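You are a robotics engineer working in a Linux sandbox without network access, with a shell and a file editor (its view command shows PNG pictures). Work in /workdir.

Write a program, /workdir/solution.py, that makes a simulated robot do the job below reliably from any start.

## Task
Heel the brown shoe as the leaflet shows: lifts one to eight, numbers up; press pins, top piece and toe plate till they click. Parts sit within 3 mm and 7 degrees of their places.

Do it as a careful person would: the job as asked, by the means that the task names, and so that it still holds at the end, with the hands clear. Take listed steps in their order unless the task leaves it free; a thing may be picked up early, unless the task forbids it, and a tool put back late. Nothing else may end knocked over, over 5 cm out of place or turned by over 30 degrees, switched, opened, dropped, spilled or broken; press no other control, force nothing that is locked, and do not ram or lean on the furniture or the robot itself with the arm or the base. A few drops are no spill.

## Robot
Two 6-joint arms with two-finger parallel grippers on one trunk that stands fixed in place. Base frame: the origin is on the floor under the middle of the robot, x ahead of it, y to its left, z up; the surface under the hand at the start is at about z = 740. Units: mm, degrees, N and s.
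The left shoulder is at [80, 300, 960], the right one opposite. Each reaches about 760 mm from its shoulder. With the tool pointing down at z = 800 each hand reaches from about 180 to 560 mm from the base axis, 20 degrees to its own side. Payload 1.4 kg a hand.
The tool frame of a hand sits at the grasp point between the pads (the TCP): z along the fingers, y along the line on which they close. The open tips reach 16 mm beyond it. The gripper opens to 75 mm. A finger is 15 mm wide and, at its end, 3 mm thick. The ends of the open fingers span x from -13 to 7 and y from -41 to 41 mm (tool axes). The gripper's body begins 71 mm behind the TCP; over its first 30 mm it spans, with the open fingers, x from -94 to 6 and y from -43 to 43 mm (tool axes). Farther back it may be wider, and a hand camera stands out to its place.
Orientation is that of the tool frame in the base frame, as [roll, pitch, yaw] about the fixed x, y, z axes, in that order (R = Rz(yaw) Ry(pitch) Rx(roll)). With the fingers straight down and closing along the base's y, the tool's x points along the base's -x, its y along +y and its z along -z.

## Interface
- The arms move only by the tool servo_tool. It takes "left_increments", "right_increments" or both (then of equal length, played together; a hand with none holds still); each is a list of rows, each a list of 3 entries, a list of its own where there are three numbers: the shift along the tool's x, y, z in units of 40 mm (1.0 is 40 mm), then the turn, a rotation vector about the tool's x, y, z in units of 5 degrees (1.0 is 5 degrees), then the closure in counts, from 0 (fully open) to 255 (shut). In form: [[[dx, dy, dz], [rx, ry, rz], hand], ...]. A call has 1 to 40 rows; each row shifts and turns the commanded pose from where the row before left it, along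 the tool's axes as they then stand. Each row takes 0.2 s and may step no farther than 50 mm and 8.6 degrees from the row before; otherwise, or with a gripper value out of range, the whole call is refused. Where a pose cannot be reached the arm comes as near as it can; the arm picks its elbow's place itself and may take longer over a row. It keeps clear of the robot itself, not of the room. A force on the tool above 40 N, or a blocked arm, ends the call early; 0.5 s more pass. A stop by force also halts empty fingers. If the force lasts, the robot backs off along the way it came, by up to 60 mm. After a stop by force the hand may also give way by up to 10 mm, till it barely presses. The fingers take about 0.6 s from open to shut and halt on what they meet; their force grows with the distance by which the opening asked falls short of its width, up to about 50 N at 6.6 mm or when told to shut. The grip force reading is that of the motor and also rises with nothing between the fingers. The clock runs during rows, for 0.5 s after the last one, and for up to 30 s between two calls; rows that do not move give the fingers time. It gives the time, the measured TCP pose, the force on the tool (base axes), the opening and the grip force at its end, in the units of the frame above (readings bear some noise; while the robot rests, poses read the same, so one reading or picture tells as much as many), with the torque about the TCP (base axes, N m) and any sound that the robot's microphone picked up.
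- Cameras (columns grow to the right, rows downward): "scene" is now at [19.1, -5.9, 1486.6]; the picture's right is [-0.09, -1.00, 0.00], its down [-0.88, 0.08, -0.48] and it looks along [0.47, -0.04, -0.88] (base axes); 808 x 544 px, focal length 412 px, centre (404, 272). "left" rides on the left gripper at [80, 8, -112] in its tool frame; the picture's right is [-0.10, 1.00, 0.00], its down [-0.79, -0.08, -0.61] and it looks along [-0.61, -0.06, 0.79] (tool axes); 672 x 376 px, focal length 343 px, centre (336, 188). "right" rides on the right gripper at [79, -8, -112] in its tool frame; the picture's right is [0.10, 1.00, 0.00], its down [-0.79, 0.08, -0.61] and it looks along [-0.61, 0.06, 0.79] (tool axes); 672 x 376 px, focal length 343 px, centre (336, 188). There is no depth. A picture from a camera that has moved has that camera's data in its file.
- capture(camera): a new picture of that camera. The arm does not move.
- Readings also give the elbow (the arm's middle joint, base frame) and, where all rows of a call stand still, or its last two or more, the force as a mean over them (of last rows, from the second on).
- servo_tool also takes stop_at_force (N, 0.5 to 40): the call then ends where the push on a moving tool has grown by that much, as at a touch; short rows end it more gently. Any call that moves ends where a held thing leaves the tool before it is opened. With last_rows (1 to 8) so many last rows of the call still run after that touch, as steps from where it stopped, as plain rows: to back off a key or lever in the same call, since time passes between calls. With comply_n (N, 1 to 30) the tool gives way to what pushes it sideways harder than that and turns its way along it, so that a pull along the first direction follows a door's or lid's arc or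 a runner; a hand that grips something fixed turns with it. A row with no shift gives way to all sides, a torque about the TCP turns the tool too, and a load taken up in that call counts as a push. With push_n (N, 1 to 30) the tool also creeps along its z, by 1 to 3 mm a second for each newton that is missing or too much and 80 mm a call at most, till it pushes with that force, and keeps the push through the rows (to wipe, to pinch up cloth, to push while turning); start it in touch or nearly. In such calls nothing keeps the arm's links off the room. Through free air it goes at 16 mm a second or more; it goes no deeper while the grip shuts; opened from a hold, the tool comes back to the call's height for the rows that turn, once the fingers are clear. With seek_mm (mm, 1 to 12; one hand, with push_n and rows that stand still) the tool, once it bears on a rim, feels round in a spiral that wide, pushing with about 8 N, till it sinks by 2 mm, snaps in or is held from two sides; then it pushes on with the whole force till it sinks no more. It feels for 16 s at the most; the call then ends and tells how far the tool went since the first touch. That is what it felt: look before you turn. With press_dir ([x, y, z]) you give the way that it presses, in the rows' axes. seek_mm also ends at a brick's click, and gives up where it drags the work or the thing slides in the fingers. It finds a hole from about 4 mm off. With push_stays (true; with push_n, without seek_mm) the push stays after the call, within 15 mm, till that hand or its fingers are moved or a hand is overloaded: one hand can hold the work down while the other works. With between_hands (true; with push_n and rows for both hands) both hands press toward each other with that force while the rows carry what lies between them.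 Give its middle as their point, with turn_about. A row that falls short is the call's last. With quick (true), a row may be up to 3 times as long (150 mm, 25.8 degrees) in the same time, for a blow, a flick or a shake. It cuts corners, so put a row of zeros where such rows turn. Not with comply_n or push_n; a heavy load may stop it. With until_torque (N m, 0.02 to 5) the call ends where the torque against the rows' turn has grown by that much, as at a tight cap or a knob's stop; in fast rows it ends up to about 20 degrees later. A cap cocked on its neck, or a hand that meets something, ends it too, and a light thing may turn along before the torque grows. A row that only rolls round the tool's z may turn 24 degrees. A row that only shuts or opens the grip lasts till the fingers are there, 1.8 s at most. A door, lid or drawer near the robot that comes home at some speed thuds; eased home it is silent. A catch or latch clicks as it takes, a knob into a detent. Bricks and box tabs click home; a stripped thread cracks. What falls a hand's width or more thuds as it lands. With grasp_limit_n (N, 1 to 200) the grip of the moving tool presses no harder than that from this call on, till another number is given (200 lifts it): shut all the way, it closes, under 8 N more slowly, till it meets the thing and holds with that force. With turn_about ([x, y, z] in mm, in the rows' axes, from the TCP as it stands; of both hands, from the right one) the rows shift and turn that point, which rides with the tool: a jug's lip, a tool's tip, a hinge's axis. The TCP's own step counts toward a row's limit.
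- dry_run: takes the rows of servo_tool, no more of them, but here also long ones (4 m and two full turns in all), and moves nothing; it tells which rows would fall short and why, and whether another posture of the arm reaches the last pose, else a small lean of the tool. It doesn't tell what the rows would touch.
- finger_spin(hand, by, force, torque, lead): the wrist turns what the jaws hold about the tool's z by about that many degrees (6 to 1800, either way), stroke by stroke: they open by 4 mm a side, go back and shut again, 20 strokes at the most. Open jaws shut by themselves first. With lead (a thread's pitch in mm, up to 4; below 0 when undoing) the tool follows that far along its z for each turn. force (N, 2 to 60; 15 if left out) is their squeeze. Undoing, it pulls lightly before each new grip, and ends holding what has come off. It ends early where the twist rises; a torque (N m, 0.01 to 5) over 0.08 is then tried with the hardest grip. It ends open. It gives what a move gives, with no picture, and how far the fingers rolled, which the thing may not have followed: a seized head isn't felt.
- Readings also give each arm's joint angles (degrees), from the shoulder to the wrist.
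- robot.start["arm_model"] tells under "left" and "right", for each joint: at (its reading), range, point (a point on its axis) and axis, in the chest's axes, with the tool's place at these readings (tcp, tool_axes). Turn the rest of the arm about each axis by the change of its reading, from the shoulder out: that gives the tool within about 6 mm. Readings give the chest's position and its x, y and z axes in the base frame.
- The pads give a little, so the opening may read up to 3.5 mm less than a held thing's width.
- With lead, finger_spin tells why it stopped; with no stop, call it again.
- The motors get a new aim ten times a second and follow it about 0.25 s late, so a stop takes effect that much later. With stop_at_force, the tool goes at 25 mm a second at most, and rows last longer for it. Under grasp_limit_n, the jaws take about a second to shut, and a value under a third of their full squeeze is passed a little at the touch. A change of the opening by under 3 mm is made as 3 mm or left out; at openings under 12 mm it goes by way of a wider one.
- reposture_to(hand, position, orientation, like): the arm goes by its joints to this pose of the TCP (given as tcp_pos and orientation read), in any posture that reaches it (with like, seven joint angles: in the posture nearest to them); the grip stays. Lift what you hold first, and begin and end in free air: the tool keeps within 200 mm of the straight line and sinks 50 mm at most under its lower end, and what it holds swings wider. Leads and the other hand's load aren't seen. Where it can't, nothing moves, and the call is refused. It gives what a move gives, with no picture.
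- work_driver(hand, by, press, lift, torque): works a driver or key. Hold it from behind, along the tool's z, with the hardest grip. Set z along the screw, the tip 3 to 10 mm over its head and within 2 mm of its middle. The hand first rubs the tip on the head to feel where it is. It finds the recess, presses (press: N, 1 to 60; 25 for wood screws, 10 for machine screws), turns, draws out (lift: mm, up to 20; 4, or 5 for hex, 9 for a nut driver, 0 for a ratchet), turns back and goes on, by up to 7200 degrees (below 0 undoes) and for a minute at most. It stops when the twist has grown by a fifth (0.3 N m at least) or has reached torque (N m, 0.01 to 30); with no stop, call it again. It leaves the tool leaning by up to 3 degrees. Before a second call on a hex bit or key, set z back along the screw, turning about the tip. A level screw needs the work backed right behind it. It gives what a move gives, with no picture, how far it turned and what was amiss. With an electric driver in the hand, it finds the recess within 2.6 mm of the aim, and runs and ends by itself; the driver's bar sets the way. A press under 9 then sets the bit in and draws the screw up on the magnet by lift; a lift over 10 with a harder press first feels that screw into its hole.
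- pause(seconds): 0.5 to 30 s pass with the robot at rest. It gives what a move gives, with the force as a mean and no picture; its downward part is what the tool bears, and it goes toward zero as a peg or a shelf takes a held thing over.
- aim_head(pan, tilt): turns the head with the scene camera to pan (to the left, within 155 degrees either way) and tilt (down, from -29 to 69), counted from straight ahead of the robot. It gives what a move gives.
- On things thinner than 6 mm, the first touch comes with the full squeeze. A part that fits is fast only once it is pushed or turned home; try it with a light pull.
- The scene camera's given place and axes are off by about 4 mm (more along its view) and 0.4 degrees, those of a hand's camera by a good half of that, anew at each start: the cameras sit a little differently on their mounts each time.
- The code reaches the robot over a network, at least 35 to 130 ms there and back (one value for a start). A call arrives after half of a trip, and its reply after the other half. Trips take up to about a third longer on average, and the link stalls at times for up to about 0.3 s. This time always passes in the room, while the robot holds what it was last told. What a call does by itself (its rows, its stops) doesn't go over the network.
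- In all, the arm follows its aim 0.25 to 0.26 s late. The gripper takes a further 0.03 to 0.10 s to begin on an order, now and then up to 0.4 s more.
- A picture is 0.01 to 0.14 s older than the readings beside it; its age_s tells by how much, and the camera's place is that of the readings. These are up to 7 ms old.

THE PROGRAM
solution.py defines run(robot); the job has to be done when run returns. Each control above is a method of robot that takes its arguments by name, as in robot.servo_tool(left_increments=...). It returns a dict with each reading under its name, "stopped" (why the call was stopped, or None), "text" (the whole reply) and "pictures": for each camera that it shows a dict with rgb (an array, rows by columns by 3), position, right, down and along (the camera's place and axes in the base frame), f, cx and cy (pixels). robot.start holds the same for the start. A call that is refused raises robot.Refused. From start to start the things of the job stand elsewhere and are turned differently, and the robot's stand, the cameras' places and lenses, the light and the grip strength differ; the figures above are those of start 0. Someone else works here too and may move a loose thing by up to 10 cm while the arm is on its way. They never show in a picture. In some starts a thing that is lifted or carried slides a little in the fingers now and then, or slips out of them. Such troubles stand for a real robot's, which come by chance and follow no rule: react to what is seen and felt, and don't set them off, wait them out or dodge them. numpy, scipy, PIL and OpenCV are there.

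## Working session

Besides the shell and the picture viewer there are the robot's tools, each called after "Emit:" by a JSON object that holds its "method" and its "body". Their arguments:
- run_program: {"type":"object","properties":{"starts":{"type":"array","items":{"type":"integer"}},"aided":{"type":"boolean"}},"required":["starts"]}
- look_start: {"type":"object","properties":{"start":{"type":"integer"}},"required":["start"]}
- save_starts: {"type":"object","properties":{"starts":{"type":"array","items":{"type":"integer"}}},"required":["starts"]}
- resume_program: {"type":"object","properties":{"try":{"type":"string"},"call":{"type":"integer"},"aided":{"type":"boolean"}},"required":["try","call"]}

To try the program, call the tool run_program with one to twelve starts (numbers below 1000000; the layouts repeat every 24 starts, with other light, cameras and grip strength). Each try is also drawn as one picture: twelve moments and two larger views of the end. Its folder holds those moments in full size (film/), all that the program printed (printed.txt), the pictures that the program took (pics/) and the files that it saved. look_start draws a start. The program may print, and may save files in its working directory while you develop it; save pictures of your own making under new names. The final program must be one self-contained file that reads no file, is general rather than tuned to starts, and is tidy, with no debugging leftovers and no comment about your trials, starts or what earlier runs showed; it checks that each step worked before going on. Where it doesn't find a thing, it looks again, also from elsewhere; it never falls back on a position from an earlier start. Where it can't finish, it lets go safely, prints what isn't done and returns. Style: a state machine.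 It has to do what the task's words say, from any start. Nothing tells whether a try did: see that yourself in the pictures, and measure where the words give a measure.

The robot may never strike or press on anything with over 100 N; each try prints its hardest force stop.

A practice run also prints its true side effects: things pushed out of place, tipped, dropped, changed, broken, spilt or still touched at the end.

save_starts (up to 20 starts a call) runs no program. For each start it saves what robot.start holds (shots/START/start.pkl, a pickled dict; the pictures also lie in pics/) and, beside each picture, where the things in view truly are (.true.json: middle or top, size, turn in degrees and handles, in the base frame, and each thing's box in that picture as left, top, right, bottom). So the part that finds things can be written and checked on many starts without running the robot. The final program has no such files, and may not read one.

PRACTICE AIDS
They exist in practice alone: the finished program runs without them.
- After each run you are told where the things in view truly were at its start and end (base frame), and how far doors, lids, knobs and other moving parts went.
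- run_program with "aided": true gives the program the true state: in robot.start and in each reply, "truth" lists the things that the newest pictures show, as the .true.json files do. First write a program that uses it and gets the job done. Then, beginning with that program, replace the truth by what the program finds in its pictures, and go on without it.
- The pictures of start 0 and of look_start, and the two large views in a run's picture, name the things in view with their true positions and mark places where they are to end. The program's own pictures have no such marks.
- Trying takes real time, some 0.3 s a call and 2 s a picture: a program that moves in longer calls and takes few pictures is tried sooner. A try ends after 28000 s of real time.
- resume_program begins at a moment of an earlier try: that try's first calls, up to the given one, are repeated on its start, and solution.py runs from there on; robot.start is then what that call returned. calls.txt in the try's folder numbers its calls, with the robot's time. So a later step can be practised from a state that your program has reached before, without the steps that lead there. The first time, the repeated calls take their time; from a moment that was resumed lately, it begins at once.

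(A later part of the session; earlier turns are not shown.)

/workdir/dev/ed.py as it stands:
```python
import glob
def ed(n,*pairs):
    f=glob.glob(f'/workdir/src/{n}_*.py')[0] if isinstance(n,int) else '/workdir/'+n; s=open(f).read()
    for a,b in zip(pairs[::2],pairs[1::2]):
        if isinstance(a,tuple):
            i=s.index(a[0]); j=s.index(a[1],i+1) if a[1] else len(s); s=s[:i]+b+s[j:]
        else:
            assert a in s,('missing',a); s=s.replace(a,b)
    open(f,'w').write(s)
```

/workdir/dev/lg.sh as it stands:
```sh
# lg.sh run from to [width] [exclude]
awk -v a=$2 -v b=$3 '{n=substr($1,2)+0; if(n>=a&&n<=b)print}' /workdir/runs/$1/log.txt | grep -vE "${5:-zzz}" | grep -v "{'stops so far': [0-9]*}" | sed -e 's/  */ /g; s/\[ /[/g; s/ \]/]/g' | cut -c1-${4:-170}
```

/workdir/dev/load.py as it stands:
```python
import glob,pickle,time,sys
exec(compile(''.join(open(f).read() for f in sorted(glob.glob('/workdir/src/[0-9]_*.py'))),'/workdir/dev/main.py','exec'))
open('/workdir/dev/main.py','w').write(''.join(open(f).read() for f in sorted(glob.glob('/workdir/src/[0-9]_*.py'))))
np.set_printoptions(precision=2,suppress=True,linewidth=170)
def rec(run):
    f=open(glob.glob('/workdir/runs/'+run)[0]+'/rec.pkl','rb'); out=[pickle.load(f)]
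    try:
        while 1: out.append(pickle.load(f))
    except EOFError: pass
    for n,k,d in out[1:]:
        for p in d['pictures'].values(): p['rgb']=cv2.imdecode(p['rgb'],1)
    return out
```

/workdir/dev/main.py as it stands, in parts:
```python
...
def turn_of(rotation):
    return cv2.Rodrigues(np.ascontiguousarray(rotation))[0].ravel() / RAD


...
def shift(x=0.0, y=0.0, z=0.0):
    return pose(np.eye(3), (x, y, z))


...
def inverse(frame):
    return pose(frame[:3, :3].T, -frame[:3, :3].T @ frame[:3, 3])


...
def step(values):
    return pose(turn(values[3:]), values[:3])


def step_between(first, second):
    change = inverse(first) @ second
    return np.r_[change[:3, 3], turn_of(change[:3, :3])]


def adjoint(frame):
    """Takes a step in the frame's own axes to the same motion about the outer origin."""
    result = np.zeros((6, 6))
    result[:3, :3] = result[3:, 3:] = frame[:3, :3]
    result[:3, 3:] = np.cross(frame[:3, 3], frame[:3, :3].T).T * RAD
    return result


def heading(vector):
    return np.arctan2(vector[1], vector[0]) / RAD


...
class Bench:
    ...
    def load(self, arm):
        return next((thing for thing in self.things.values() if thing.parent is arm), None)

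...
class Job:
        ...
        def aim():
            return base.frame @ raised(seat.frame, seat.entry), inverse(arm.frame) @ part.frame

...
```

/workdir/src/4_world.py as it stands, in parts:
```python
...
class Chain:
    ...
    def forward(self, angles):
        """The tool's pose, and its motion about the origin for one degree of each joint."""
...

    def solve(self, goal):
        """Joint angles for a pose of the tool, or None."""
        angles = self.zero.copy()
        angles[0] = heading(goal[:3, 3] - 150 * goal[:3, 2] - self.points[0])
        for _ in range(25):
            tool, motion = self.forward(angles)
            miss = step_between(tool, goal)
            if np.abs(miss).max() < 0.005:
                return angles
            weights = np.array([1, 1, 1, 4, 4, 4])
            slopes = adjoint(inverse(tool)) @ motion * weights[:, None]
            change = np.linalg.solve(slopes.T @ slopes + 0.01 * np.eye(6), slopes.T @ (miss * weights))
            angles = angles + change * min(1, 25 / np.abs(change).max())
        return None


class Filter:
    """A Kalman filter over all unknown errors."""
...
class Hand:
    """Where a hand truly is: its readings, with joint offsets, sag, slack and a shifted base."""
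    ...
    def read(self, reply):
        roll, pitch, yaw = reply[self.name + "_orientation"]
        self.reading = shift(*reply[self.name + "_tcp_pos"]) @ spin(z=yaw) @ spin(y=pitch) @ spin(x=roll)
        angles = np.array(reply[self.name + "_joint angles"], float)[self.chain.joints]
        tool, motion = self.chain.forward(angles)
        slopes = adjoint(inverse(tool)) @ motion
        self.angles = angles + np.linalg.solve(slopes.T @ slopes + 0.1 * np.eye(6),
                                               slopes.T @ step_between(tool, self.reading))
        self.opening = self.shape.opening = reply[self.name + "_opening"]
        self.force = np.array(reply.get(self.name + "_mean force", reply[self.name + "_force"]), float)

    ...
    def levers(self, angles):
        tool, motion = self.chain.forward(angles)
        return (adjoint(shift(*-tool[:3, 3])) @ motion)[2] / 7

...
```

```bash
cd /workdir; sh dev/lg.sh 018_start4 0 999 170 "settle|look|\{"
```

```text
[228 386] est-true lift 4[2.3 2.8 -1.3] lift 5[3.9 2.2 -0.9] pin 1[3.9 2.1 0.3] pin 2[3.7 2.3 -0.5] true [[542.0, 23.0, 933.0]]
[232 393] est-true lift 4[2.2 2.8 -1.2] lift 5[4.3 2.2 -1.1] pin 1[3.9 2.1 0.3] pin 2[3.7 2.2 -0.5] true [[545.0, 23.0, 921.0]]
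[232 393] lined up [0.32 0.51 -0. 0.35 -0.17 0.02] 5.7
[233 395] dip -11.726689796532355 [1.58 4.68 21.43 0.28 -0.14 0.08] [-4.7 3.3 0.9] lead [0.03 1.52 -1.17 0.72 -0.02 -0.02]
[234 397] scour 1.5 5 [-1.23 2.98 20.97 0.1 0.3 -0.28] [-3.6 3. 1.2] lead [0.01 1.27 -0.85 0.78 0.43 0.13]
[235 398] scour 1.5 5 [-1.43 1.74 21.17 -0.13 0.38 -0.16] [-2.5 1.5 1.7] lead [0.04 1.27 -0.77 0.61 0.36 0.08]
[236 400] scour 1.5 5 [-2.18 0.41 20.95 -0.36 0.7 -0.22] [-2.4 1.6 1.6] lead [0.1 1.33 -0.92 0.77 0.57 0.11]
[237 402] scour 1.5 5 [-1.82 -0.41 18.76 -0.56 0.52 -0.] [-1.3 1. 0.7] lead [0.07 1.26 -1.24 0.88 0.26 0.04]
[238 404] scour 1.5 5 [-1.93 -0.58 17.54 -0.42 0.59 -0.05] [0.3 0.6 2.8] lead [0.12 1.19 -1.19 0.51 0.46 0.05]
[239 405] scour 1.5 5 [-1.5 -0.52 15.62 -0.21 0.44 -0.12] [-4.8 4.6 -1.6] lead [0.17 1.06 -1.16 0.07 0.56 0.15]
[240 405] est-true lift 4[2.1 2.7 -1.1] lift 5[3.3 2.1 -1.1] pin 1[2.8 2. 0.3] pin 2[2.6 2.2 -0.5] true [[550.0, 22.0, 909.0]]
[240 405] at [-0.97 -1.04 16.31 -0.37 0.51 -0.05]
[243 409] swing 16.0 missing 1.5 [-0.26 -1.62 29.94 -1.44 1.25 0.09] [2.2 -1.7 -0.7]
[245 413] est-true lift 4[2.2 2.8 -1.1] lift 5[4.6 2. -0.5] pin 1[2.9 2.1 0.2] pin 2[2.7 2.3 -0.5] true [[543.0, 24.0, 935.0]]
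[249 420] est-true lift 4[2.2 2.8 -1.1] lift 5[4.4 2.1 -1.3] pin 1[2.9 2.1 0.2] pin 2[2.7 2.3 -0.5] true [[544.0, 26.0, 915.0]]
[251 423] est-true lift 4[2.2 2.8 -1.1] lift 5[3.9 2.7 -0.2] pin 1[2.9 2.1 0.2] pin 2[2.7 2.3 -0.5] true [[545.0, 24.0, 921.0]]
[251 423] lined up [0.29 0.89 -0. 0.19 -0.15 0.17] 6.7
[252 424] dip -12.743494860376245 [1.98 4.6 23.33 -0.05 0.03 0.07] [4.4 -3.6 3.] lead [-0.01 1.55 -0.89 0.66 0.05 0.07]
[253 426] scour 1.5 5 [0.96 4.08 21.08 0.21 0.21 -0.05] [-0.2 0.3 1.9] lead [0.04 1.21 -0.58 0.25 0.43 0.05]
[254 428] scour 1.5 5 [0.33 2.31 21.17 -0.2 0.35 0.01] [1.6 -1.7 2.2] lead [0.05 1.23 -0.65 0.42 0.34 0.06]
[255 430] scour 1.5 5 [0.04 0.64 20.87 -0.59 0.4 0.14] [-3. 2.2 1.9] lead [0.05 1.23 -0.76 0.58 0.16 0.06]
[256 431] scour 1.5 5 [0.34 -0.3 21.08 -0.79 0.38 0.25] [-1. 0.6 2.1] lead [0.08 1.29 -0.77 0.36 0.06 0.07]
[257 433] scour 1.5 5 [0.13 -1.54 21.27 -1.09 0.37 0.24] [4.9 -3.1 2.7] lead [0.09 1.33 -0.79 0.32 -0.04 0.19]
[258 435] scour 1.5 5 [0.71 -2.96 21.06 -1.19 0.51 0.3] [-0.9 0.1 1.9] lead [0.24 1.33 -0.77 0.16 0.1 0.23]
[259 435] est-true lift 4[2.2 2.7 -1.2] lift 5[4.5 2.5 -0.9] pin 1[2.8 2. 0.2] pin 2[1.6 4.2 -0.5] true [[552.0, 25.0, 914.0]]
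[259 435] at [2.41 -4.2 21.6 -1.32 0.59 0.53]
[260 436] swing 16.0 missing -0.3 [3.5 -4.61 36.16 -2.48 1.35 0.61] [5.3 -4.2 0.1]
[262 440] est-true lift 4[2.3 2.7 -1.2] lift 5[4.6 2.5 -0.5] pin 1[2.9 2.1 0.2] pin 2[2.7 3.2 -0.5] true [[543.0, 20.0, 936.0]]
[266 447] est-true lift 4[2.4 2.7 -1.2] lift 5[3.8 2.6 -1.1] pin 1[2.9 2.1 0.2] pin 2[2.7 3.3 -0.5] true [[546.0, 20.0, 922.0]]
[266 447] lined up [-0.81 -0.04 0. 0.1 -0.06 0.1] 6.8
[267 449] dip -12.796030833340637 [-2.58 4.13 22.16 0.08 -0. 0.02] [-2.5 1. 1.1] lead [-0.08 1.28 -0.58 0.33 0.04 -0.01]
[268 450] scour 1.5 5 [-1.97 3.31 21.26 0.03 -0.03 0.12] [-6.2 3.6 -0.8] lead [0. 1.27 -0.65 0.13 0.02 -0.01]
[269 452] scour 1.5 5 [-2.2 2.54 20.83 0.08 0.15 0.08] [-5.2 4.3 -0.9] lead [0.1 1.2 -0.49 -0.2 0.28 0.01]
[270 454] scour 1.5 5 [-3.23 0.6 20.81 -0.19 0.29 0.07] [-7.5 5.2 0.1] lead [0.11 0.99 -0.14 -0.34 0.3 0.05]
[271 456] scour 1.5 5 [-5. -1.15 20.59 -0.59 0.56 -0.07] [-1.8 1.1 1.6] lead [0.08 0.95 -0.19 -0.04 0.4 0.15]
[272 457] scour 1.5 5 [-3.84 -1.61 18.27 -0.46 0.33 0.] [0. 0.3 0.5] lead [0.17 0.8 -0.23 -0.38 0.35 0.23]
[273 459] scour 1.5 5 [-3.81 -1.48 15.07 -0.47 0.26 -0.02] [-2.5 1.1 -0.7] lead [0.14 0.84 -0.9 -0.09 0.33 0.27]
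[274 459] est-true lift 4[2.3 2.7 -1.2] lift 5[3.7 1.8 -0.9] pin 1[2.8 3. 0.2] pin 2[2.6 3.2 -0.5] true [[551.0, 21.0, 908.0]]
[274 459] at [-2.32 -2.39 15.57 -0.57 0.25 0.24]
[275 461] swing 16.0 missing -2.1 [-1.97 -3.05 31.72 -1.94 1.18 0.28] [6.9 -3.8 1.1]
[275 461] real time 303
```

```bash
cd /workdir; sh dev/lg.sh 014_start2 146 200 170 "look" | sed 's/settle//' | cut -c1-160 | head -48
```

```text
[146 237] swing 12.0 missing -1.4 [-0.24 1.06 44.37 -1.96 0.29 0.13] [10.5 -5.1 1.6]
[146 237] == OFFER lift 2 
[147 240]  [0, 1, 2, 3, 4, 5] [21. 42. 55. 58. 99. 18.] dq [0.06 -0.85 1.49 -0.3 0.1 0.09] dp [-3.73 1.07 -0.54]
[149 243]  [2, 3, 4, 5] [21. 41. 59. 53. 99. 18.] dq [-0. -0.58 0.84 -0.27 -0.07 -0.16] dp [-1.84 0.63 0.62]
[150 245]  [3, 4, 5] [21. 41. 60. 52. 99. 18.] dq [0.17 -0.22 1.08 -0.46 -0.02 -0.18] dp [-2.59 -0.52 -3.6]
[151 248]  [3, 4, 5] [21. 41. 61. 52. 100. 18.] dq [0.04 -0.3 1.1 0.05 0.03 0.07] dp [-4.19 1.28 -3.6]
[153 250]  [2, 3, 4, 5] [21. 41. 61. 52. 99. 18.] dq [-0.01 -0.32 0.47 0.25 -0.02 0.13] dp [-2.54 0.87 -0.19]
[154 253]  [2, 3, 4, 5] [21. 41. 60. 52. 100. 18.] dq [-0. -0.8 0.77 -0.19 0.1 -0.03] dp [-1.65 1.01 2.83]
[155 255]  [2, 3, 4, 5] [21. 40. 61. 51. 99. 18.] dq [-0.01 -0.47 -0.01 0.1 -0.05 0.05] dp [-0.23 -0.04 3.96]
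[157 258]  [2, 3, 4, 5] [21. 41. 59. 52. 99. 18.] dq [-0.07 -0.86 -0.09 -0.07 -0.17 0.02] dp [0.89 -0.24 8.04]
[158 260]  [2, 3, 4, 5] [21. 40. 61. 51. 99. 18.] dq [-0.06 -0.49 0.07 -0.06 -0.05 0.01] dp [0.27 0.33 3.92]
[159 263]  [2, 3, 4, 5] [21. 41. 59. 52. 99. 18.] dq [0.04 -0.81 -0.06 -0.24 0.09 -0.06] dp [1.36 -0.64 7.69]
[161 265]  [2, 3, 4, 5] [21. 40. 61. 51. 100. 18.] dq [0.06 -0.43 0.3 0.14 0.03 -0.06] dp [-1.59 0.23 1.82]
[162 268]  [2, 3, 4, 5] [21. 41. 59. 52. 100. 18.] dq [-0.02 -0.87 -0.1 -0.04 -0.12 -0.03] dp [0.75 -0.46 8.2]
[163 270]  [2, 3, 4, 5] [21. 41. 59. 53. 100. 18.] dq [0. -0.78 0.15 -0.03 0.11 0.03] dp [-0.06 0.33 6.02]
[165 272]  [2, 3, 4, 5] [21. 41. 59. 53. 99. 18.] dq [-0.05 -0.95 -0.05 0.04 -0.1 -0.01] dp [0.4 0.01 8.43]
[166 275]  [2, 3, 4, 5] [21. 40. 61. 51. 100. 18.] dq [0.12 -0.48 -0.25 0.31 0.21 0.04] dp [-0.28 -0.42 5.24]
[167 277]  [2, 3, 4, 5] [21. 41. 59. 53. 100. 18.] dq [-0.02 -0.95 0.08 0.01 -0.07 0.07] dp [-0.05 -0.05 7.73]
[169 280]  [2, 3, 4, 5] [21. 41. 59. 53. 100. 18.] dq [-0.02 -0.82 -0.29 0.14 0.09 0.12] dp [0.89 0.01 8.57]
[170 283]  [2, 3, 4, 5] [21. 40. 61. 51. 100. 18.] dq [0.08 -0.43 0.09 0.03 0.15 -0.01] dp [-0.4 -0.19 3.16]
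[171 285]  [2, 3, 4, 5] [21. 41. 59. 53. 100. 18.] dq [-0.02 -0.94 -0.1 0.05 -0.18 -0.11] dp [0.33 -0.45 8.59]
[172 285] XX offer lift 2 the hand does not come to rest in its place
[172 285] == RECOVER lift 2 the hand does not come to rest in its place
[173 286] swing 12.0 missing -4.8 [-0.16 -0.22 66.12 -3.27 0.48 0.03] [7.3 -2.7 1.]
[173 286] == OFFER lift 2 
[174 289]  [0, 1, 2, 3, 4, 5] [21. 42. 54. 58. 99. 18.] dq [0.19 -0.66 1.04 -0.2 0.19 0.08] dp [-2.94 -0.2 0.27]
[176 292]  [2, 3, 4, 5] [21. 42. 59. 54. 99. 18.] dq [-0.03 -0.51 0.67 -0. -0.21 -0.15] dp [-2.29 0.69 0.64]
[177 294]  [2, 3, 4, 5] [21. 41. 59. 53. 100. 18.] dq [0.03 -0.39 0.35 -0. 0.02 -0.01] dp [-1.2 0.21 1.42]
[178 297]  [2, 3, 4, 5] [21. 41. 60. 52. 100. 18.] dq [0.06 -0.36 0.27 0.06 0.02 -0.08] dp [-1.22 0.01 1.56]
[180 299]  [2, 3, 4, 5] [21. 41. 61. 51. 100. 18.] dq [0.06 -0.45 0.3 -0.06 0. -0.04] dp [-0.84 -0.17 2.3]
[181 302]  [2, 3, 4, 5] [21. 41. 59. 53. 100. 18.] dq [-0.02 -0.89 0.22 0.05 -0.1 0.08] dp [-0.7 0.1 6.45]
[182 304]  [2, 3, 4, 5] [21. 41. 59. 52. 100. 18.] dq [0.03 -0.99 0.23 -0.24 0.08 0.05] dp [0.39 -0.21 7.64]
[184 307]  [2, 3, 4, 5] [21. 41. 59. 53. 100. 18.] dq [-0.02 -0.76 -0.46 0.24 0.12 -0.08] dp [1.08 0.16 8.92]
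[185 309]  [2, 3, 4, 5] [21. 41. 60. 52. 99. 18.] dq [-0.08 -0.3 -0.47 0.41 -0.08 0.08] dp [0.38 0.27 4.71]
[186 312]  [2, 3, 4, 5] [21. 41. 59. 53. 99. 18.] dq [0.03 -0.85 0.16 -0.07 0.07 0.03] dp [-0.06 -0.1 6.59]
[188 314]  [2, 3, 4, 5] [21. 41. 59. 53. 100. 18.] dq [0.08 -0.67 0.18 -0.14 -0.09 0.07] dp [-0.23 -1. 4.92]
[189 317]  [2, 3, 4, 5] [21. 41. 60. 52. 100. 18.] dq [0.03 -0.33 -0.3 0.24 0.14 0.15] dp [0.32 -0.1 4.26]
[190 319]  [0, 2, 3, 4, 5] [21. 40. 61. 51. 99. 18.] dq [0.05 -0.28 -0.28 0.2 0.23 0.01] dp [0.42 0.01 3.8]
[192 322]  [2, 3, 4, 5] [21. 41. 60. 52. 99. 18.] dq [0.1 -0.95 0.44 -0.33 -0.12 -0.11] dp [-0.42 -1.1 6.19]
[193 324]  [2, 3, 4, 5] [21. 41. 59. 53. 100. 18.] dq [0.08 -0.86 0.11 -0.07 -0.03 0.02] dp [-0.09 -0.82 6.94]
[194 326]  [2, 3, 4, 5] [21. 41. 59. 53. 100. 18.] dq [0.1 -0.8 0.05 0.02 0.12 0.01] dp [-0.16 -0.57 6.7]
[196 329]  [2, 3, 4, 5] [21. 40. 61. 51. 99. 18.] dq [0. -0.46 -0.05 0.02 -0.11 -0.11] dp [0.18 -0.32 4.24]
[197 331]  [2, 3, 4, 5] [21. 41. 59. 52. 99. 18.] dq [-0.02 -0.9 -0.03 -0.04 -0.19 -0.06] dp [0.41 -0.55 7.99]
[198 334]  [2, 3, 4, 5] [21. 40. 60. 52. 99. 18.] dq [-0.06 -0.38 -0.57 0.52 0. 0.01] dp [0.41 0.46 5.86]
[199 334] XX offer lift 2 the hand does not come to rest in its place
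[199 334] == RECOVER lift 2 the hand does not come to rest in its place
[200 335] swing 12.0 missing -4.4 [0.18 0.43 62.74 -3.18 0.76 0.12] [0.1 0.5 -1.8]
[200 335] == OFFER lift 2 
```

```bash
cd /workdir; cat dev/d1.py | head -30; cat dev/mock.py
```

```text
import sys; sys.path.insert(0,'dev')
from load import *
def aims(run):
    R=rec(run); H={k:Hand(Filter(),R[0],k) for k in('left','right')}; aim={k:h.reading for k,h in H.items()}
    for i,(n,kw,d) in enumerate(R[1:],1):
        for k in H:
            if k+'_increments' in kw:
                for a,b,g in kw[k+'_increments']: aim[k]=aim[k]@step(np.r_[np.array(a)*40,np.array(b)*5])
                H[k].read(d); yield i,k,H[k],aim[k],d,kw
                if d['stopped']: aim[k]=H[k].reading
if __name__=='__main__':
  for run in sys.argv[1:]:
    out=[]
    for i,k,h,a,d,kw in aims(run):
        e=np.linalg.norm(step_between(h.reading,a).reshape(2,3),axis=1)
        if e[0]>70 or d['stopped']: out.append((i,k,e,h.chain.solve(a)-h.angles,h.force,len(kw[k+'_increments']),(d['stopped'] or '')[:17]))
    print(run)
    for o in sorted(out,key=lambda o:(not o[-1],-o[2][0]))[:9]: print(*o)
"""A crude stand-in for the robot: catches Python errors and planning failures before a real try."""
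import sys,os,runpy
from load import *
class Mock:
    class Refused(Exception): pass
    def __init__(s,st,fault=None):
        S=pickle.load(open(f'/workdir/shots/{st}/start.pkl','rb')); s.S=S; s.fault=fault
        B={0:(455,-45),1:(405,55),2:(505,55),3:(505,5),4:(505,-45),6:(455,55),10:(455,-95),11:(455,105),12:(455,5),19:(505,-95)}[st]
        at=lambda x,y,z:shift(x+B[0]-455,y+B[1]+45,z)@spin(z=90)
        s.T={'shoe':at(500.2,16,871.8),'block':at(345,-87.5,764.8),'top piece':at(345,28,765.5),'toe plate':at(345,-190,761.6),'pin 1':at(345,-110,749),'pin 2':at(345,-65,749)}
        for k,(x,y) in enumerate([(540,270),(425,-315),(425,165),(540,-420),(540,165),(425,270),(425,-420),(540,-315)],1): s.T[f'lift {k}']=at(x,y+23,762)
        s.H={k:Hand(Filter(),S,k) for k in('left','right')}; s.cmd={k:h.reading for k,h in s.H.items()}; s.pose=dict(s.cmd); s.open={k:75. for k in s.H}; s.held={k:None for k in s.H}; s.F={k:np.zeros(3) for k in s.H}
        s.t=0; s.n=0; s.np=0; s.done=set(); s.text=''; s.start={**S,**s.reply(),'pictures':{k:s.shot(k) for k in s.H}}
    def reply(s):
        d=dict(clock=s.t,stopped=None,text='',**({'heard':s.text} if s.text else {})); s.text=''
        from scipy.spatial.transform import Rotation as Rot
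        for k,T in s.pose.items(): d.update({k+'_tcp_pos':T[:3,3],k+'_orientation':Rot.from_matrix(T[:3,:3]).as_euler('xyz',True),k+'_joint angles':np.insert(s.H[k].chain.solve(T),2,0),k+'_opening':s.open[k],k+'_force':s.F[k]})
        return d
    def pause(s,seconds): s.t+=seconds; return s.reply()
    def floor(s,p,name=None):
        l=carry(inverse(s.T['shoe']),p); n=sum(k in s.done for k in LIFTS)
        if name in PINS and abs(abs(l[0])-11)<2 and abs(l[1])<2: return 861.3
        if -22<l[0]<26 and abs(l[1])<22: return 871.8+4.5*n+7.5*('top piece' in s.done)
        if -60<l[0]<52 and abs(l[1])<33: return 871.8
        if -233<l[0]<-100 and abs(l[1])<40: return 907.9+3.5*('toe plate' in s.done)
        l=carry(inverse(s.T['block']),p)
        return 764.8 if name not in PINS and abs(l[0])<42 and abs(l[1])<15 else 749
    def sunk(s,k,T):
        d=max(s.floor(p)-p[2]+3.8 for p in carry(T,np.vstack(both_fingers([FINGERTIP],s.open[k]))))
        if s.held[k]:
            n,L=s.held[k]; p=(T@L)[:3,3]; d=max(d,s.floor(p,n)-p[2]+getattr(SHAPES[n],'thickness',0))
        return d
    def drop(s,k):
        n=s.held[k][0]; s.held[k]=None; T=s.T[n]
        if n in PINS and T[2,2]<0: T=T@shift(z=51)@spin(x=180)
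        z=s.floor(T[:3,3],n)
        if n in PINS and (T[2,3]>z+12 or lean_of(T)>20): s.T[n]=shift(T[0,3],T[1,3],751.5)@spin(z=heading(T[:3,2]))@spin(y=90); return
        T=levelled(T); T[2,3]=z+getattr(SHAPES[n],'thickness',0); s.T[n]=T
        if z>800: s.done.add(n)
    def servo_tool(s,**kw):
        s.n+=1; s.t+=.5
        for k in s.H:
            for d,r,g in kw.get(k+'_increments',[]):
                assert np.linalg.norm(d)<=1.25 and np.linalg.norm(r)<=1.72
                s.t+=.2; s.cmd[k]=s.cmd[k]@step(np.r_[np.array(d)*40,np.array(r)*5]); ch=s.H[k].chain; q=ch.solve(s.cmd[k])
                if q is None or (q<ch.limits[:,0]).any() or (q>ch.limits[:,1]).any(): print('MOCK unreachable',s.n,q)
            if k+'_increments' not in kw: continue
            q0=ch.solve(s.pose[k]); e=q+Arm.DROOP-q0
            if len(kw[k+'_increments'])<9: e=np.sign(e)*np.maximum(abs(e)-Arm.TRAILING,0)
            deep=s.sunk(k,ch.forward(q0+e)[0])
            if s.sunk(k,s.pose[k])>-4: deep=s.sunk(k,s.pose[k])+s.pose[k][2,3]-ch.forward(q0+e)[0][2,3]
            s.F[k]=UP*max(0,deep)*.3
            if deep>0 and s.sunk(k,s.pose[k])>-9: s.pose[k]=raised(s.pose[k],s.sunk(k,s.pose[k]))
            else: s.pose[k]=raised(ch.forward(q0+e)[0],max(deep,0))
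            if deep>40: s.text='snap'
            o=75*(1-g/255); T=s.pose[k]
            if s.held[k]: s.T[s.held[k][0]]=T@s.held[k][1]
            if s.held[k] and o>s.open[k]: s.drop(k)
            if not s.held[k]:
                was=s.open[k]; s.open[k]=o
                for n,O in s.T.items():
                    c=carry(inverse(T)@O,SHAPES[n].corners); l=carry(inverse(O)@T,FINGERTIP); C=SHAPES[n].corners
                    if n not in('shoe','block') and (l>C.min(0)-2).all() and (l<C.max(0)+2).all() and o<np.ptp(c[:,1])<was: s.held[k]=n,inverse(T)@O; s.open[k]=np.ptp(c[:,1])-.5; s.done.discard(n)
            if s.fault: s.fault(s,k)
        return s.reply()
    def capture(s,camera): s.np+=1; return dict(pictures={camera:s.shot(camera)},stopped=None,text='')
    def shot(s,k):
        C=s.pose[k]@s.H[k].camera.local; V=inverse(C); im=np.full((752,1344,3),(140,125,95),np.uint8)
        def poly(T,P,col,hull=False):
            P=carry(V@T,P)
            if (P[:,2]<10).any(): P=P[P[:,2]>10]
            if len(P)<3: return
            u=((P[:,:2]/P[:,2:]*686.2+(671.5,375.5))*16).astype(np.int32); cv2.fillPoly(im,[cv2.convexHull(u) if hull else u],tuple(map(float,col)),8,4)
        for n,T in sorted(s.T.items(),key=lambda e:e[1][2,3]+(51*e[1][2,2] if e[0] in PINS else 0)):
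            S=SHAPES[n]
            if n in PINS: poly(T,S.edges(inverse(V@T)[:3,3],343)[0],(105,95,90),True); continue
            col=np.array({'tan, drilled':(185,145,85),'black':(30,30,33),'grey':(130,130,135)}.get(S.face) or((130,65,40),(215,180,120))[S.face%2])
            poly(T,S.outline-UP*S.thickness,col*.6); poly(T,S.outline,col)
            for m,_ in S.marks: poly(T,m,(50,35,20))
            if n in LIFTS:
                for y,x in zip(*np.nonzero(NUMERALS[S.face-1])):
                    for c in NUMERAL_Y: poly(T,np.array([(.4,.4,0),(.4,-.4,0),(-.4,-.4,0),(-.4,.4,0)])+(5.5-x,y-7.5+c,0),((235,)*3,(50,40,30))[S.face%2])
        for f in both_fingers([FINGER_LINES[1][1],FINGER_LINES[0][1],FINGER_LINES[0][0],*FINGER_LINES[2][:2],FINGER_LINES[3][1],(7,0,-70),(7,24,-70)],s.open[k]): poly(s.pose[k],f,(45,45,48))
        return dict(rgb=cv2.resize(im,(672,376),interpolation=cv2.INTER_AREA),f=343.1,cx=336,cy=188,position=C[:3,3],right=C[:3,0],down=C[:3,1],along=C[:3,2])
def go(st,fault=None):
    d=f'/tmp/mock{st}'; os.system(f'rm -rf {d}; mkdir -p {d}'); os.chdir(d); M=Mock(st,fault); t=time.time()
    runpy.run_path('/workdir/solution.py')['run'](M); print('mock',st,'done',len(M.done),'calls',M.n,'pics',M.np,'sim %.0f real %.0f'%(M.t,time.time()-t))
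if __name__=='__main__':
    for a in sys.argv[1:]: go(int(a))
```

```bash
cd /workdir; cat > dev/f1.py <<'E'
import sys; sys.path.insert(0,'dev')
from load import *
def moves(run):
    f=open(glob.glob('/workdir/runs/'+run)[0]+'/rec.pkl','rb'); R=[pickle.load(f)]
    try:
        while 1: R.append(pickle.load(f))
    except EOFError: pass
    H={k:Hand(Filter(),R[0],k) for k in('left','right')}; aim={k:h.reading for k,h in H.items()}; qa={k:h.angles for k,h in H.items()}; out=[]
    for i,(n,kw,d) in enumerate(R[1:],1):
        for k,h in H.items():
            if k+'_increments' in kw:
                path=[qa[k]]; q0=h.angles
                for a,b,g in kw[k+'_increments']:
                    aim[k]=aim[k]@step(np.r_[np.array(a)*40,np.array(b)*5]); q=path[-1]
                    for _ in range(4):
                        T,M=h.chain.forward(q); q=q+np.linalg.lstsq(adjoint(inverse(T))@M,step_between(T,aim[k]),rcond=None)[0]
                    path.append(q)
                h.read(d); qa[k]=path[-1]
                out.append(dict(i=i,k=k,q0=q0,q=h.angles,path=np.array(path),F=h.force,lev=h.levers(h.angles),z=h.reading[2,3]))
                if d['stopped'] or 'out of reach' in d['text']: aim[k]=h.reading; qa[k]=h.angles; out.pop()
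    return out
if __name__=='__main__':
    pickle.dump({r:moves(r) for r in sys.argv[1:]},open('/tmp/moves.pkl','wb'))
E
python dev/f1.py 014_start{1,2,3,4,6,10,11,19}; cat > dev/f2.py <<'E'
import pickle,numpy as np
np.set_printoptions(precision=2,suppress=True,linewidth=200)
D=pickle.load(open('/tmp/moves.pkl','rb'))
for r,M in D.items():
  for k in('left','right'):
    s=''
    for j in range(5):
        P=[];N=[]
        for m in M:
            if m['k']!=k: continue
            p=m['path'][:,j]; d=np.diff(p); lead=m['path'][-1]-m['q']
            if abs(lead[3])>1.8: continue
            # last monotonic stretch long enough
            n=len(d)
            while n>0 and d[n-1]*d[-1]>0: n-=1
            moved=abs(p[-1]-p[n])>3.2 or (n==0 and (m['q'][j]-m['q0'][j])*np.sign(d[-1])>0.3)
            if moved and abs(d[-1])>.02: (P if d[-1]>0 else N).append(lead[j])
        f=lambda v:'%5.2f±%.2f'%(np.median(v),1.48*np.median(abs(v-np.median(v)))) if len(v) else '    -     '
        s+=' J%d %s %s |'%(j,f(P),f(N))
    print(r[9:].ljust(2),k[0],s)
E
python dev/f2.py
```

```text
1  l  J0     -          -      | J1  1.18±0.38 -2.13±0.50 | J2  2.52±0.00 -1.05±0.00 | J3  0.68±0.00 -0.92±0.00 | J4     -          -      |
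1  r  J0     -          -      | J1     -      -0.33±0.00 | J2     -      -1.26±0.00 | J3  0.80±0.00     -      | J4     -          -      |
2  l  J0     -          -      | J1  1.69±0.99 -0.27±0.15 | J2 -0.05±0.37 -1.01±0.00 | J3  0.59±0.00  0.07±0.58 | J4     -      -0.49±0.27 |
2  r  J0     -          -      | J1  0.83±0.00 -0.86±0.00 | J2     -      -0.70±0.00 | J3  0.29±0.00     -      | J4     -          -      |
3  l  J0     -          -      | J1  0.98±0.27 -0.97±0.67 | J2  0.48±0.55 -0.51±0.00 | J3  1.07±0.75 -0.12±0.38 | J4 -0.32±0.02     -      |
3  r  J0     -          -      | J1  0.75±0.00 -0.41±0.00 | J2     -      -1.22±0.00 | J3  0.90±0.00     -      | J4     -          -      |
4  l  J0     -      -0.32±0.00 | J1  0.98±0.26 -0.77±0.28 | J2 -0.05±0.49 -1.23±0.00 | J3  0.74±0.00  0.10±0.17 | J4     -      -0.44±0.22 |
4  r  J0     -          -      | J1  0.82±0.01 -0.52±0.00 | J2     -      -0.63±0.00 | J3  0.38±0.00     -      | J4     -          -      |
6  l  J0     -      -0.16±0.00 | J1  0.64±0.66 -0.52±2.19 | J2  1.00±0.42  2.70±1.29 | J3  0.01±1.33 -0.79±0.24 | J4     -      -0.57±0.45 |
6  r  J0  0.68±0.00     -      | J1  1.17±0.64  0.32±1.26 | J2  0.25±0.00 -0.68±0.00 | J3  0.22±0.00  0.84±0.49 | J4  0.67±0.00     -      |
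10 l  J0     -       0.07±0.00 | J1  0.87±0.50 -0.20±1.07 | J2  0.97±0.47  0.13±0.00 | J3  0.10±0.00 -0.42±0.53 | J4     -      -0.20±0.00 |
10 r  J0  0.04±0.00     -      | J1  0.93±0.13 -0.52±0.17 | J2  0.60±0.29 -1.03±0.00 | J3  0.81±0.00 -0.57±0.40 | J4  0.60±0.00 -0.41±0.00 |
11 l  J0     -          -      | J1  0.98±0.13 -2.02±0.50 | J2  0.77±0.00 -1.05±0.00 | J3  0.51±0.00 -0.76±0.00 | J4     -      -0.52±0.00 |
11 r  J0     -          -      | J1     -      -0.95±0.00 | J2     -      -0.30±0.00 | J3  0.09±0.00     -      | J4     -          -      |
19 l  J0  0.48±0.00     -      | J1     -      -0.96±0.00 | J2     -      -0.66±0.00 | J3  0.60±0.00     -      | J4  0.40±0.00     -      |
19 r  J0  0.22±0.00     -      | J1  0.63±0.52 -0.51±1.06 | J2  1.29±0.60  0.42±0.15 | J3  0.12±0.00 -0.69±0.50 | J4  0.41±0.19 -0.58±0.04 |
```

```bash
cd /workdir; cat > dev/f2.py <<'E'
import pickle,numpy as np
np.set_printoptions(precision=2,suppress=True,linewidth=200)
D=pickle.load(open('/tmp/moves.pkl','rb'))
for r,M in D.items():
  for k in('left','right'):
    rows=[]
    for m in M:
        if m['k']!=k or len(m['path'])<10: continue
        d=np.diff(m['path'][-5:],axis=0); sh=(d[1:]*d[:-1]<-.01).all(0)
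        if sh.any(): rows.append(np.r_[m['q'][2],np.where(sh,m['q']-m['path'][-1],np.nan)])
    rows=np.array(rows)
    if len(rows)<12: continue
    for lo,hi in((30,62),(62,72),(72,90),(90,150)):
        x=rows[(rows[:,0]>lo)&(rows[:,0]<=hi)]
        if np.isfinite(x[:,2]).sum()>2: print(r[9:].ljust(2),k[0],lo,len(x),np.nanmedian(x[:,1:],0),np.nanstd(x[:,1:],0))
E
python dev/f2.py 2>/dev/null
```

```text
1  l 72 7 [ 0.12  0.11  0.09  0.04  0.05 -0.04] [0.09 0.05 0.23 0.21 0.06 0.09]
1  l 90 9 [-0.06  0.31 -0.    0.01  0.05 -0.08] [0.06 0.07 0.14 0.09 0.07 0.07]
2  l 30 161 [ 0.09 -0.61  1.16  0.16  0.2  -0.05] [0.08 0.31 0.36 0.34 0.17 0.11]
2  l 90 9 [ 0.01 -0.1   0.37 -0.04  0.04 -0.03] [0.05 0.11 0.17 0.17 0.12 0.08]
3  l 30 124 [-0.01  0.1   0.81 -0.34 -0.2  -0.16] [0.05 0.41 0.83 0.63 0.12 0.09]
3  l 90 29 [ 0.01  0.11  0.23 -0.19 -0.15 -0.16] [0.08 0.25 0.29 0.22 0.16 0.14]
3  r 90 15 [ 0.05  0.28  0.03  0.01  0.04 -0.05] [0.06 0.15 0.14 0.18 0.09 0.11]
4  l 30 73 [ 0.09 -0.36  1.63 -0.93 -0.14 -0.11] [0.06 0.39 0.59 0.41 0.12 0.1 ]
4  l 72 6 [ 0.08  0.03  0.28 -0.26 -0.15 -0.13] [0.03 0.1  0.19 0.15 0.14 0.08]
4  l 90 17 [ 0.09  0.14  0.25 -0.18 -0.02 -0.14] [0.05 0.12 0.21 0.18 0.11 0.12]
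6  l 30 15 [ 0.13  1.15 -1.9   0.74  0.15  0.13] [0.07 0.25 0.72 0.41 0.1  0.11]
6  l 62 72 [ 0.01  0.41 -0.88  0.32  0.04  0.07] [0.11 0.26 0.63 0.32 0.1  0.12]
6  l 90 25 [ 0.04  0.25  0.07 -0.01  0.03  0.08] [0.13 0.21 0.46 0.28 0.11 0.17]
6  r 90 24 [ 0.01  0.06  0.5  -0.16 -0.06 -0.12] [0.15 0.19 0.3  0.19 0.1  0.11]
10 l 30 14 [-0.11  0.45 -0.17  0.14 -0.19 -0.03] [0.04 0.18 0.39 0.24 0.1  0.1 ]
10 l 90 15 [ 0.14  0.25  0.01 -0.02 -0.08  0.02] [0.09 0.16 0.12 0.19 0.12 0.09]
10 r 30 20 [-0.09  0.22  0.04  0.07 -0.03 -0.08] [0.1  0.1  0.25 0.17 0.07 0.11]
10 r 90 17 [-0.01 -0.07  0.11  0.18 -0.   -0.09] [0.13 0.13 0.19 0.24 0.08 0.14]
11 l 72 16 [0.05 0.06 0.25 0.   0.   0.01] [0.07 0.11 0.07 0.17 0.09 0.08]
19 l 30 8 [-0.05 -0.13  0.42 -0.15 -0.03 -0.2 ] [0.09 0.23 0.39 0.32 0.1  0.18]
19 r 30 55 [ 0.11  0.46 -0.43  0.23 -0.02  0.07] [0.14 0.26 0.44 0.29 0.15 0.11]
19 r 90 41 [ 0.1   0.45 -0.22  0.04  0.06  0.07] [0.14 0.21 0.22 0.28 0.16 0.12]
```

```bash
cd /workdir; cat > dev/f3.py <<'E'
import sys; sys.path.insert(0,'dev')
from load import *
D=pickle.load(open('/tmp/moves.pkl','rb'))
for r,M in D.items():
  S=pickle.load(open('runs/%s/rec.pkl'%r,'rb'))
  for k in('left','right'):
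    h=Hand(Filter(),S,k); A=[];b=[]
    for m in M:
        if m['k']!=k or len(m['path'])<10: continue
        d=np.diff(m['path'][-5:],axis=0); sh=(d[1:]*d[:-1]<-.01).all(0)
        if r[-2:] in('t1','11') and m['i']>87: continue
        T,Mo=h.chain.forward(m['q']); J=np.linalg.solve(Mo,adjoint(shift(*h.reading[:3,3])))
        for j in np.nonzero(sh)[0]: A.append(np.r_[J[j],np.eye(6)[j,1:4]]); b.append((m['q']-m['path'][-1])[j])
    if len(b)<90: continue
    A=np.array(A);b=np.array(b); w=np.ones(len(b))
    for _ in range(5):
        x=np.linalg.solve((A.T*w)@A+np.diag([.002]*3+[.1]*3+[.1]*3),(A.T*w)@b); e=b-A@x; w=1/(1+(e/.3)**2)
    print(r[9:].ljust(2),k[0],'rms %.2f -> %.2f'%(b.std(),e.std()),x.round(1),'start',S[k+'_tcp_pos'],S[k+'_orientation'])
E
python dev/f3.py; python - <<'E'
import pickle
for st in (0,1,2,3,4,6,24,25,26):
    S=pickle.load(open(f'/workdir/shots/{st}/start.pkl','rb')); print(st,S['left_tcp_pos'],S['left_orientation'],S['left_joint angles'],S['right_joint angles'])
print(S['arm_model']['left'])
E
```

```text
2  l rms 0.51 -> 0.26 [-0.   0.2 -2.9  0.2 -0.  -0.  -0.5  0.3  0.9] start [397.4, 301.6, 886.1] [-179.9, 0.2, 179.9]
3  l rms 0.60 -> 0.44 [ 0.3  0.2 -2.8 -0.   0.1 -0.2  0.1  0.   0.3] start [396.9, 299.7, 885.7] [179.6, 0.3, 179.4]
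3  r rms 0.18 -> 0.16 [ 0.4  0.2 -1.  -0.1  0.   0.1  0.1  0.   0.1] start [396.8, -302.9, 884.8] [-179.6, 0.2, 180.0]
4  l rms 0.75 -> 0.32 [-1.1  0.6 -5.2  0.   0.2 -0.3 -0.  -0.5  0.7] start [397.1, 299.9, 886.3] [179.6, 0.3, 179.4]
6  l rms 0.58 -> 0.32 [ 3.2 -2.   3.  -0.  -0.1  0.  -0.1  1.3 -0.9] start [397.4, 301.9, 886.8] [179.6, 0.3, 179.6]
6  r rms 0.43 -> 0.21 [-1.1 -1.3 -1.8  0.   0.   0.1  0.1 -0.2  0.3] start [397.1, -300.4, 885.1] [179.5, 0.3, -179.9]
10 l rms 0.23 -> 0.19 [ 0.3 -0.4 -0.9 -0.   0.2 -0.1  0.1  0.2 -0.1] start [396.1, 300.9, 885.8] [179.6, 0.1, 179.6]
10 r rms 0.18 -> 0.16 [ 0.2 -0.6  0.6 -0.  -0.  -0.   0.1  0.1  0. ] start [396.8, -297.1, 884.7] [179.6, 0.2, -179.3]
11 l rms 0.14 -> 0.11 [ 0.7 -0.5 -1.2 -0.   0.  -0.  -0.1  0.3  0.1] start [397.3, 300.8, 885.4] [-179.6, 0.3, 179.8]
19 l rms 0.27 -> 0.20 [ 0.   0.6  2.4 -0.1 -0.  -0.   0.4  0.3 -0.4] start [397.1, 300.5, 885.8] [-179.6, 0.3, 179.9]
19 r rms 0.31 -> 0.23 [ 1.1  1.4 -2.5 -0.1  0.1  0.  -0.2  0.1  0.2] start [396.3, -297.5, 884.5] [179.7, 0.2, -179.3]
0 [397.3, 300.8, 884.9] [179.7, 0.3, 179.5] [0.1, 26.5, 0.0, 93.5, 59.6, 90.3, -0.4] [0.4, 26.5, 0.0, 93.5, 59.3, 89.6, -0.3]
1 [396.4, 298.2, 885.8] [-179.5, 0.1, 179.4] [0.1, 26.5, 0.0, 93.4, 60.0, 89.5, -0.4] [0.3, 26.5, 0.0, 93.6, 59.8, 90.4, -0.4]
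2 [397.4, 301.6, 886.1] [-179.9, 0.2, 179.9] [-0.3, 26.5, 0.0, 93.3, 60.0, 89.9, -0.4] [0.0, 26.5, 0.0, 93.5, 59.6, 90.5, -0.3]
3 [396.9, 299.7, 885.7] [179.6, 0.3, 179.4] [0.3, 26.4, 0.0, 93.5, 59.8, 90.4, -0.3] [-0.3, 26.5, 0.0, 93.6, 59.6, 90.4, -0.3]
4 [397.1, 299.9, 886.3] [179.6, 0.3, 179.4] [0.3, 26.4, 0.0, 93.4, 59.9, 90.4, -0.4] [-0.2, 26.5, 0.0, 93.6, 59.5, 89.7, -0.3]
6 [397.4, 301.9, 886.8] [179.6, 0.3, 179.6] [-0.1, 26.4, 0.0, 93.2, 60.0, 90.4, -0.4] [-0.3, 26.5, 0.0, 93.5, 59.7, 89.5, -0.4]
24 [397.2, 301.0, 884.7] [-179.6, 0.3, 179.9] [-0.3, 26.6, 0.0, 93.5, 59.6, 89.6, -0.4] [-0.2, 26.5, 0.0, 93.4, 59.4, 89.6, -0.3]
25 [396.3, 303.2, 885.6] [179.6, 0.1, 179.9] [-0.3, 26.5, 0.0, 93.5, 60.0, 90.4, -0.4] [0.1, 26.5, 0.0, 93.6, 59.8, 90.4, -0.4]
26 [397.0, 298.5, 886.3] [-179.6, 0.2, 179.5] [0.1, 26.4, 0.0, 93.4, 60.0, 89.6, -0.4] [-0.1, 26.5, 0.0, 93.6, 59.6, 89.6, -0.4]
{'at': [0.09, 26.42, 0.0, 93.36, 59.99, 89.57, -0.41], 'range': [[-148.0, 173.0], [-88.0, 118.0], [0.0, 0.0], [2.0, 175.0], [-88.0, 88.0], [2.0, 178.0], [-118.0, 118.0]], 'point': [[60.0, 300.0, -40.9], [80.0, 299.9, 0.0], [80.0, 299.9, 0.0], [197.5, 299.8, 236.4], [439.9, 299.4, 166.8], [479.7, 299.3, 93.0], [440.3, 299.1, 57.5]], 'axis': [[0.0, 0.0, -1.0], [0.0016, 1.0, 0.0], [0.0, 0.0, 0.0], [0.0016, 1.0, 0.0], [0.0016, 1.0, 0.0], [1.0, -0.0016, 0.0039], [-0.0039, 0.0074, 1.0]], 'slides': [False, False, False, False, False, False, False], 'tcp': [396.9, 298.5, -73.7], 'tool_axes': [[-1.0, 0.0087, -0.004], [0.0088, 0.9999, -0.0074], [0.0039, -0.0074, -1.0]]}
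```

```bash
cd /workdir; python - <<'E'
import sys; sys.path.insert(0,'dev')
from ed import ed
ed(4,'''    def solve(self, goal):
        """Joint angles for a pose of the tool, or None."""
        angles = self.zero.copy()
        angles[0] = heading(goal[:3, 3] - 150 * goal[:3, 2] - self.points[0])
''','''    def solve(self, goal, angles=None):
        """Joint angles for a pose of the tool, near the given ones, or None."""
        if angles is None:
            angles = np.r_[heading(goal[:3, 3] - 150 * goal[:3, 2] - self.points[0]) * self.axes[0, 2], self.zero[1:]]
''',
('''        tool, motion = self.chain.forward(angles)
        slopes = adjoint(inverse(tool)) @ motion
''','''        self.opening = self.shape'''),'''        solved = self.chain.solve(self.reading, angles)
        self.angles = angles if solved is None else solved
''')
E
python dev/f1.py 014_start{1,2,3,4,6,10,11,19}; python dev/f2.py 2>/dev/null
```

```text
1  l 72 7 [ 0.12  0.12  0.09  0.06  0.05 -0.05] [0.09 0.05 0.23 0.21 0.06 0.09]
1  l 90 9 [-0.06  0.32 -0.01  0.03  0.05 -0.07] [0.06 0.07 0.15 0.1  0.07 0.07]
2  l 30 161 [ 0.09 -0.56  1.15  0.14  0.21 -0.05] [0.08 0.31 0.36 0.35 0.18 0.11]
2  l 90 9 [ 0.01 -0.11  0.39 -0.05  0.05 -0.02] [0.05 0.1  0.17 0.16 0.12 0.08]
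3  l 30 124 [-0.01  0.1   0.82 -0.29 -0.2  -0.16] [0.05 0.41 0.85 0.64 0.12 0.1 ]
3  l 90 29 [ 0.01  0.1   0.24 -0.15 -0.16 -0.17] [0.08 0.25 0.29 0.22 0.16 0.14]
3  r 90 15 [ 0.05  0.28  0.04  0.01  0.02 -0.05] [0.06 0.15 0.13 0.18 0.09 0.12]
4  l 30 72 [ 0.09 -0.33  1.63 -0.93 -0.14 -0.1 ] [0.06 0.39 0.6  0.42 0.12 0.1 ]
4  l 72 6 [ 0.08  0.03  0.27 -0.26 -0.15 -0.13] [0.03 0.1  0.19 0.15 0.14 0.08]
4  l 90 17 [ 0.09  0.15  0.26 -0.17 -0.02 -0.13] [0.06 0.12 0.21 0.18 0.11 0.12]
6  l 30 16 [ 0.12  1.11 -1.83  0.8   0.13  0.11] [0.09 0.35 0.82 0.44 0.1  0.11]
6  l 62 71 [ 0.04  0.43 -0.9   0.36  0.04  0.07] [0.11 0.27 0.63 0.33 0.1  0.12]
6  l 90 25 [ 0.05  0.25  0.04 -0.01  0.04  0.08] [0.13 0.21 0.46 0.29 0.11 0.17]
6  r 90 24 [ 0.01  0.05  0.52 -0.16 -0.06 -0.12] [0.15 0.2  0.3  0.19 0.1  0.11]
10 l 30 13 [-0.11  0.46 -0.13  0.15 -0.2  -0.01] [0.04 0.18 0.41 0.26 0.1  0.1 ]
10 l 90 15 [ 0.14  0.25  0.   -0.04 -0.09  0.02] [0.09 0.16 0.13 0.2  0.12 0.09]
10 r 30 20 [-0.09  0.23  0.02  0.07 -0.03 -0.09] [0.1  0.11 0.23 0.17 0.08 0.11]
10 r 90 17 [-0.01 -0.07  0.1   0.17  0.   -0.09] [0.13 0.13 0.19 0.24 0.08 0.14]
11 l 72 16 [0.05 0.06 0.25 0.01 0.   0.01] [0.07 0.11 0.08 0.18 0.09 0.09]
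19 l 30 8 [-0.05 -0.13  0.3  -0.04 -0.03 -0.21] [0.09 0.24 0.43 0.35 0.1  0.18]
19 r 30 55 [ 0.11  0.44 -0.44  0.23 -0.02  0.07] [0.14 0.27 0.44 0.29 0.15 0.11]
19 r 90 41 [ 0.1   0.46 -0.21  0.06  0.07  0.07] [0.14 0.21 0.22 0.29 0.16 0.12]
```

```bash
cd /workdir; cat > dev/f3.py <<'E'
import sys; sys.path.insert(0,'dev')
from load import *
D=pickle.load(open('/tmp/moves.pkl','rb'))
for r,k in (('014_start6','left'),('014_start4','left'),('014_start3','left')):
    M=D[r]; S=pickle.load(open('runs/%s/rec.pkl'%r,'rb')); h=Hand(Filter(),S,k); print(r); last=-99
    for m in M:
        if m['k']!=k or len(m['path'])<10: continue
        d=np.diff(m['path'][-5:],axis=0); sh=(d[1:]*d[:-1]<-.01).all(0)
        if sh.all() and m['i']>last+(5 if m['i']<100 else 40):
            last=m['i']
            T=h.chain.forward(m['q'])[0]; A=h.chain.forward(m['path'][-1])[0]
            print(m['i'],'elb %d'%m['q'][2],(T-A)[:3,3].round(1),turn_of(T[:3,:3]@A[:3,:3].T).round(1),(m['q']-m['path'][-1])[1:4].round(1))
E
python dev/f3.py | sed -e 's/  */ /g; s/\[ /[/g; s/ \]/]/g'
```

```text
014_start6
18 elb 103 [-0.7 0.5 -1.7] [0.3 0.2 -0.1] [0.2 -0. 0.1]
25 elb 67 [0. 0.7 -1.2] [0.1 0.3 -0.1] [0.3 -0.2 0.3]
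44 elb 112 [0.8 0.5 -0.6] [0.2 -0.1 -0.] [0.2 -0.1 0.]
52 elb 70 [-0.4 -0.1 -2.] [-0. 0.2 0.2] [0.1 0.2 -0.2]
72 elb 82 [-0.5 0.3 -1.5] [0. 0.3 0.2] [0.3 -0.2 0.2]
113 elb 106 [0. 0.3 -1.6] [0.1 0. 0.2] [0.2 0.1 -0.2]
168 elb 106 [-0.7 1.1 -1.4] [0.3 0.1 0.2] [0.1 0.2 -0.]
212 elb 66 [-1.1 -0. -4.5] [0.3 0.7 0.1] [0.5 0.1 0.1]
257 elb 61 [1.9 -1. -1.5] [0.1 0.3 0.] [1. -1.3 0.7]
301 elb 63 [0.9 -1. -3.9] [0.2 0.5 -0.] [1. -0.8 0.4]
353 elb 60 [1.1 -1.4 -5.] [0.2 0.8 -0.] [1.3 -1.1 0.6]
402 elb 61 [0.8 -1.8 -3.7] [0.3 0.5 -0.1] [1. -1. 0.5]
014_start4
18 elb 99 [-1. 0. -1.3] [0.1 0.1 -0.1] [0.1 0.2 -0.1]
28 elb 53 [-0.4 -0.4 -4.3] [0.2 0.3 -0.] [0.3 0.2 -0.2]
50 elb 89 [-0.9 0.7 -3.1] [0.3 0. 0.] [0.2 0.3 -0.3]
57 elb 58 [-0.6 -1. -4.8] [0.2 0.5 -0.3] [0.5 -0.1 0.]
81 elb 94 [-0.7 -1.1 -2.2] [0.2 0.2 -0.2] [0.2 0. -0.1]
127 elb 58 [-1. -0.5 -5.4] [0.1 0.4 -0.2] [0.1 1. -0.7]
194 elb 86 [-2. 1.5 -3.] [0.2 0.3 -0.2] [-0. 0.7 -0.4]
241 elb 58 [-1.3 -0. -1.3] [0. 0.1 -0.1] [-0.3 0.8 -0.4]
283 elb 58 [-2.4 0.2 -6.2] [0.2 0.6 -0.2] [-0.1 1.2 -0.6]
340 elb 56 [-2.3 0.5 -4.3] [0.2 0.3 -0.2] [-0.5 1.6 -0.9]
388 elb 53 [-4.3 -0.4 -4.] [0.1 0.4 -0.4] [-0.9 2.3 -1.1]
014_start3
22 elb 103 [-0.5 0.8 0.6] [-0.1 0. 0.] [-0.3 0.3 -0.]
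33 elb 53 [-1.2 -0.7 -4.1] [0.2 0.3 -0.1] [0.1 0.5 -0.3]
52 elb 94 [-1.5 1.1 -1.1] [0. 0. -0.1] [-0.2 0.7 -0.4]
59 elb 60 [-1.6 0.7 -4.1] [0.1 0.3 -0.2] [-0.2 1.2 -0.6]
87 elb 81 [0.6 -0.9 -0.4] [0.1 -0.1 -0.3] [0.1 0. -0.2]
162 elb 92 [-1.1 1.3 -2.3] [0.2 0.1 -0.1] [0.1 0.4 -0.3]
218 elb 92 [-1.4 0.8 -2.6] [0.1 0.2 -0.2] [0.1 0.4 -0.3]
261 elb 118 [-1. -1.3 -1.3] [0.1 0.2 -0.1] [0.1 0.1 -0.]
311 elb 52 [-0.1 -0.4 -6.3] [0.1 0.8 -0.2] [0.8 -0.3 0.2]
357 elb 48 [0. -0.6 -7.3] [0.3 0.7 -0.2] [0.9 -0.1 -0.]
400 elb 48 [-0.2 -1.4 -5.8] [0.1 0.6 -0.1] [0.8 -0.2 0.]
467 elb 50 [-0.7 0.6 -6.7] [0.3 0.6 -0.4] [0.3 0.9 -0.6]
516 elb 51 [-0.3 -0.4 -5.5] [-0. 0.4 -0.4] [0.1 1. -0.8]
569 elb 53 [-0.5 -0.1 -8.6] [0.1 0.3 -0.2] [-0.1 2.1 -1.7]
```

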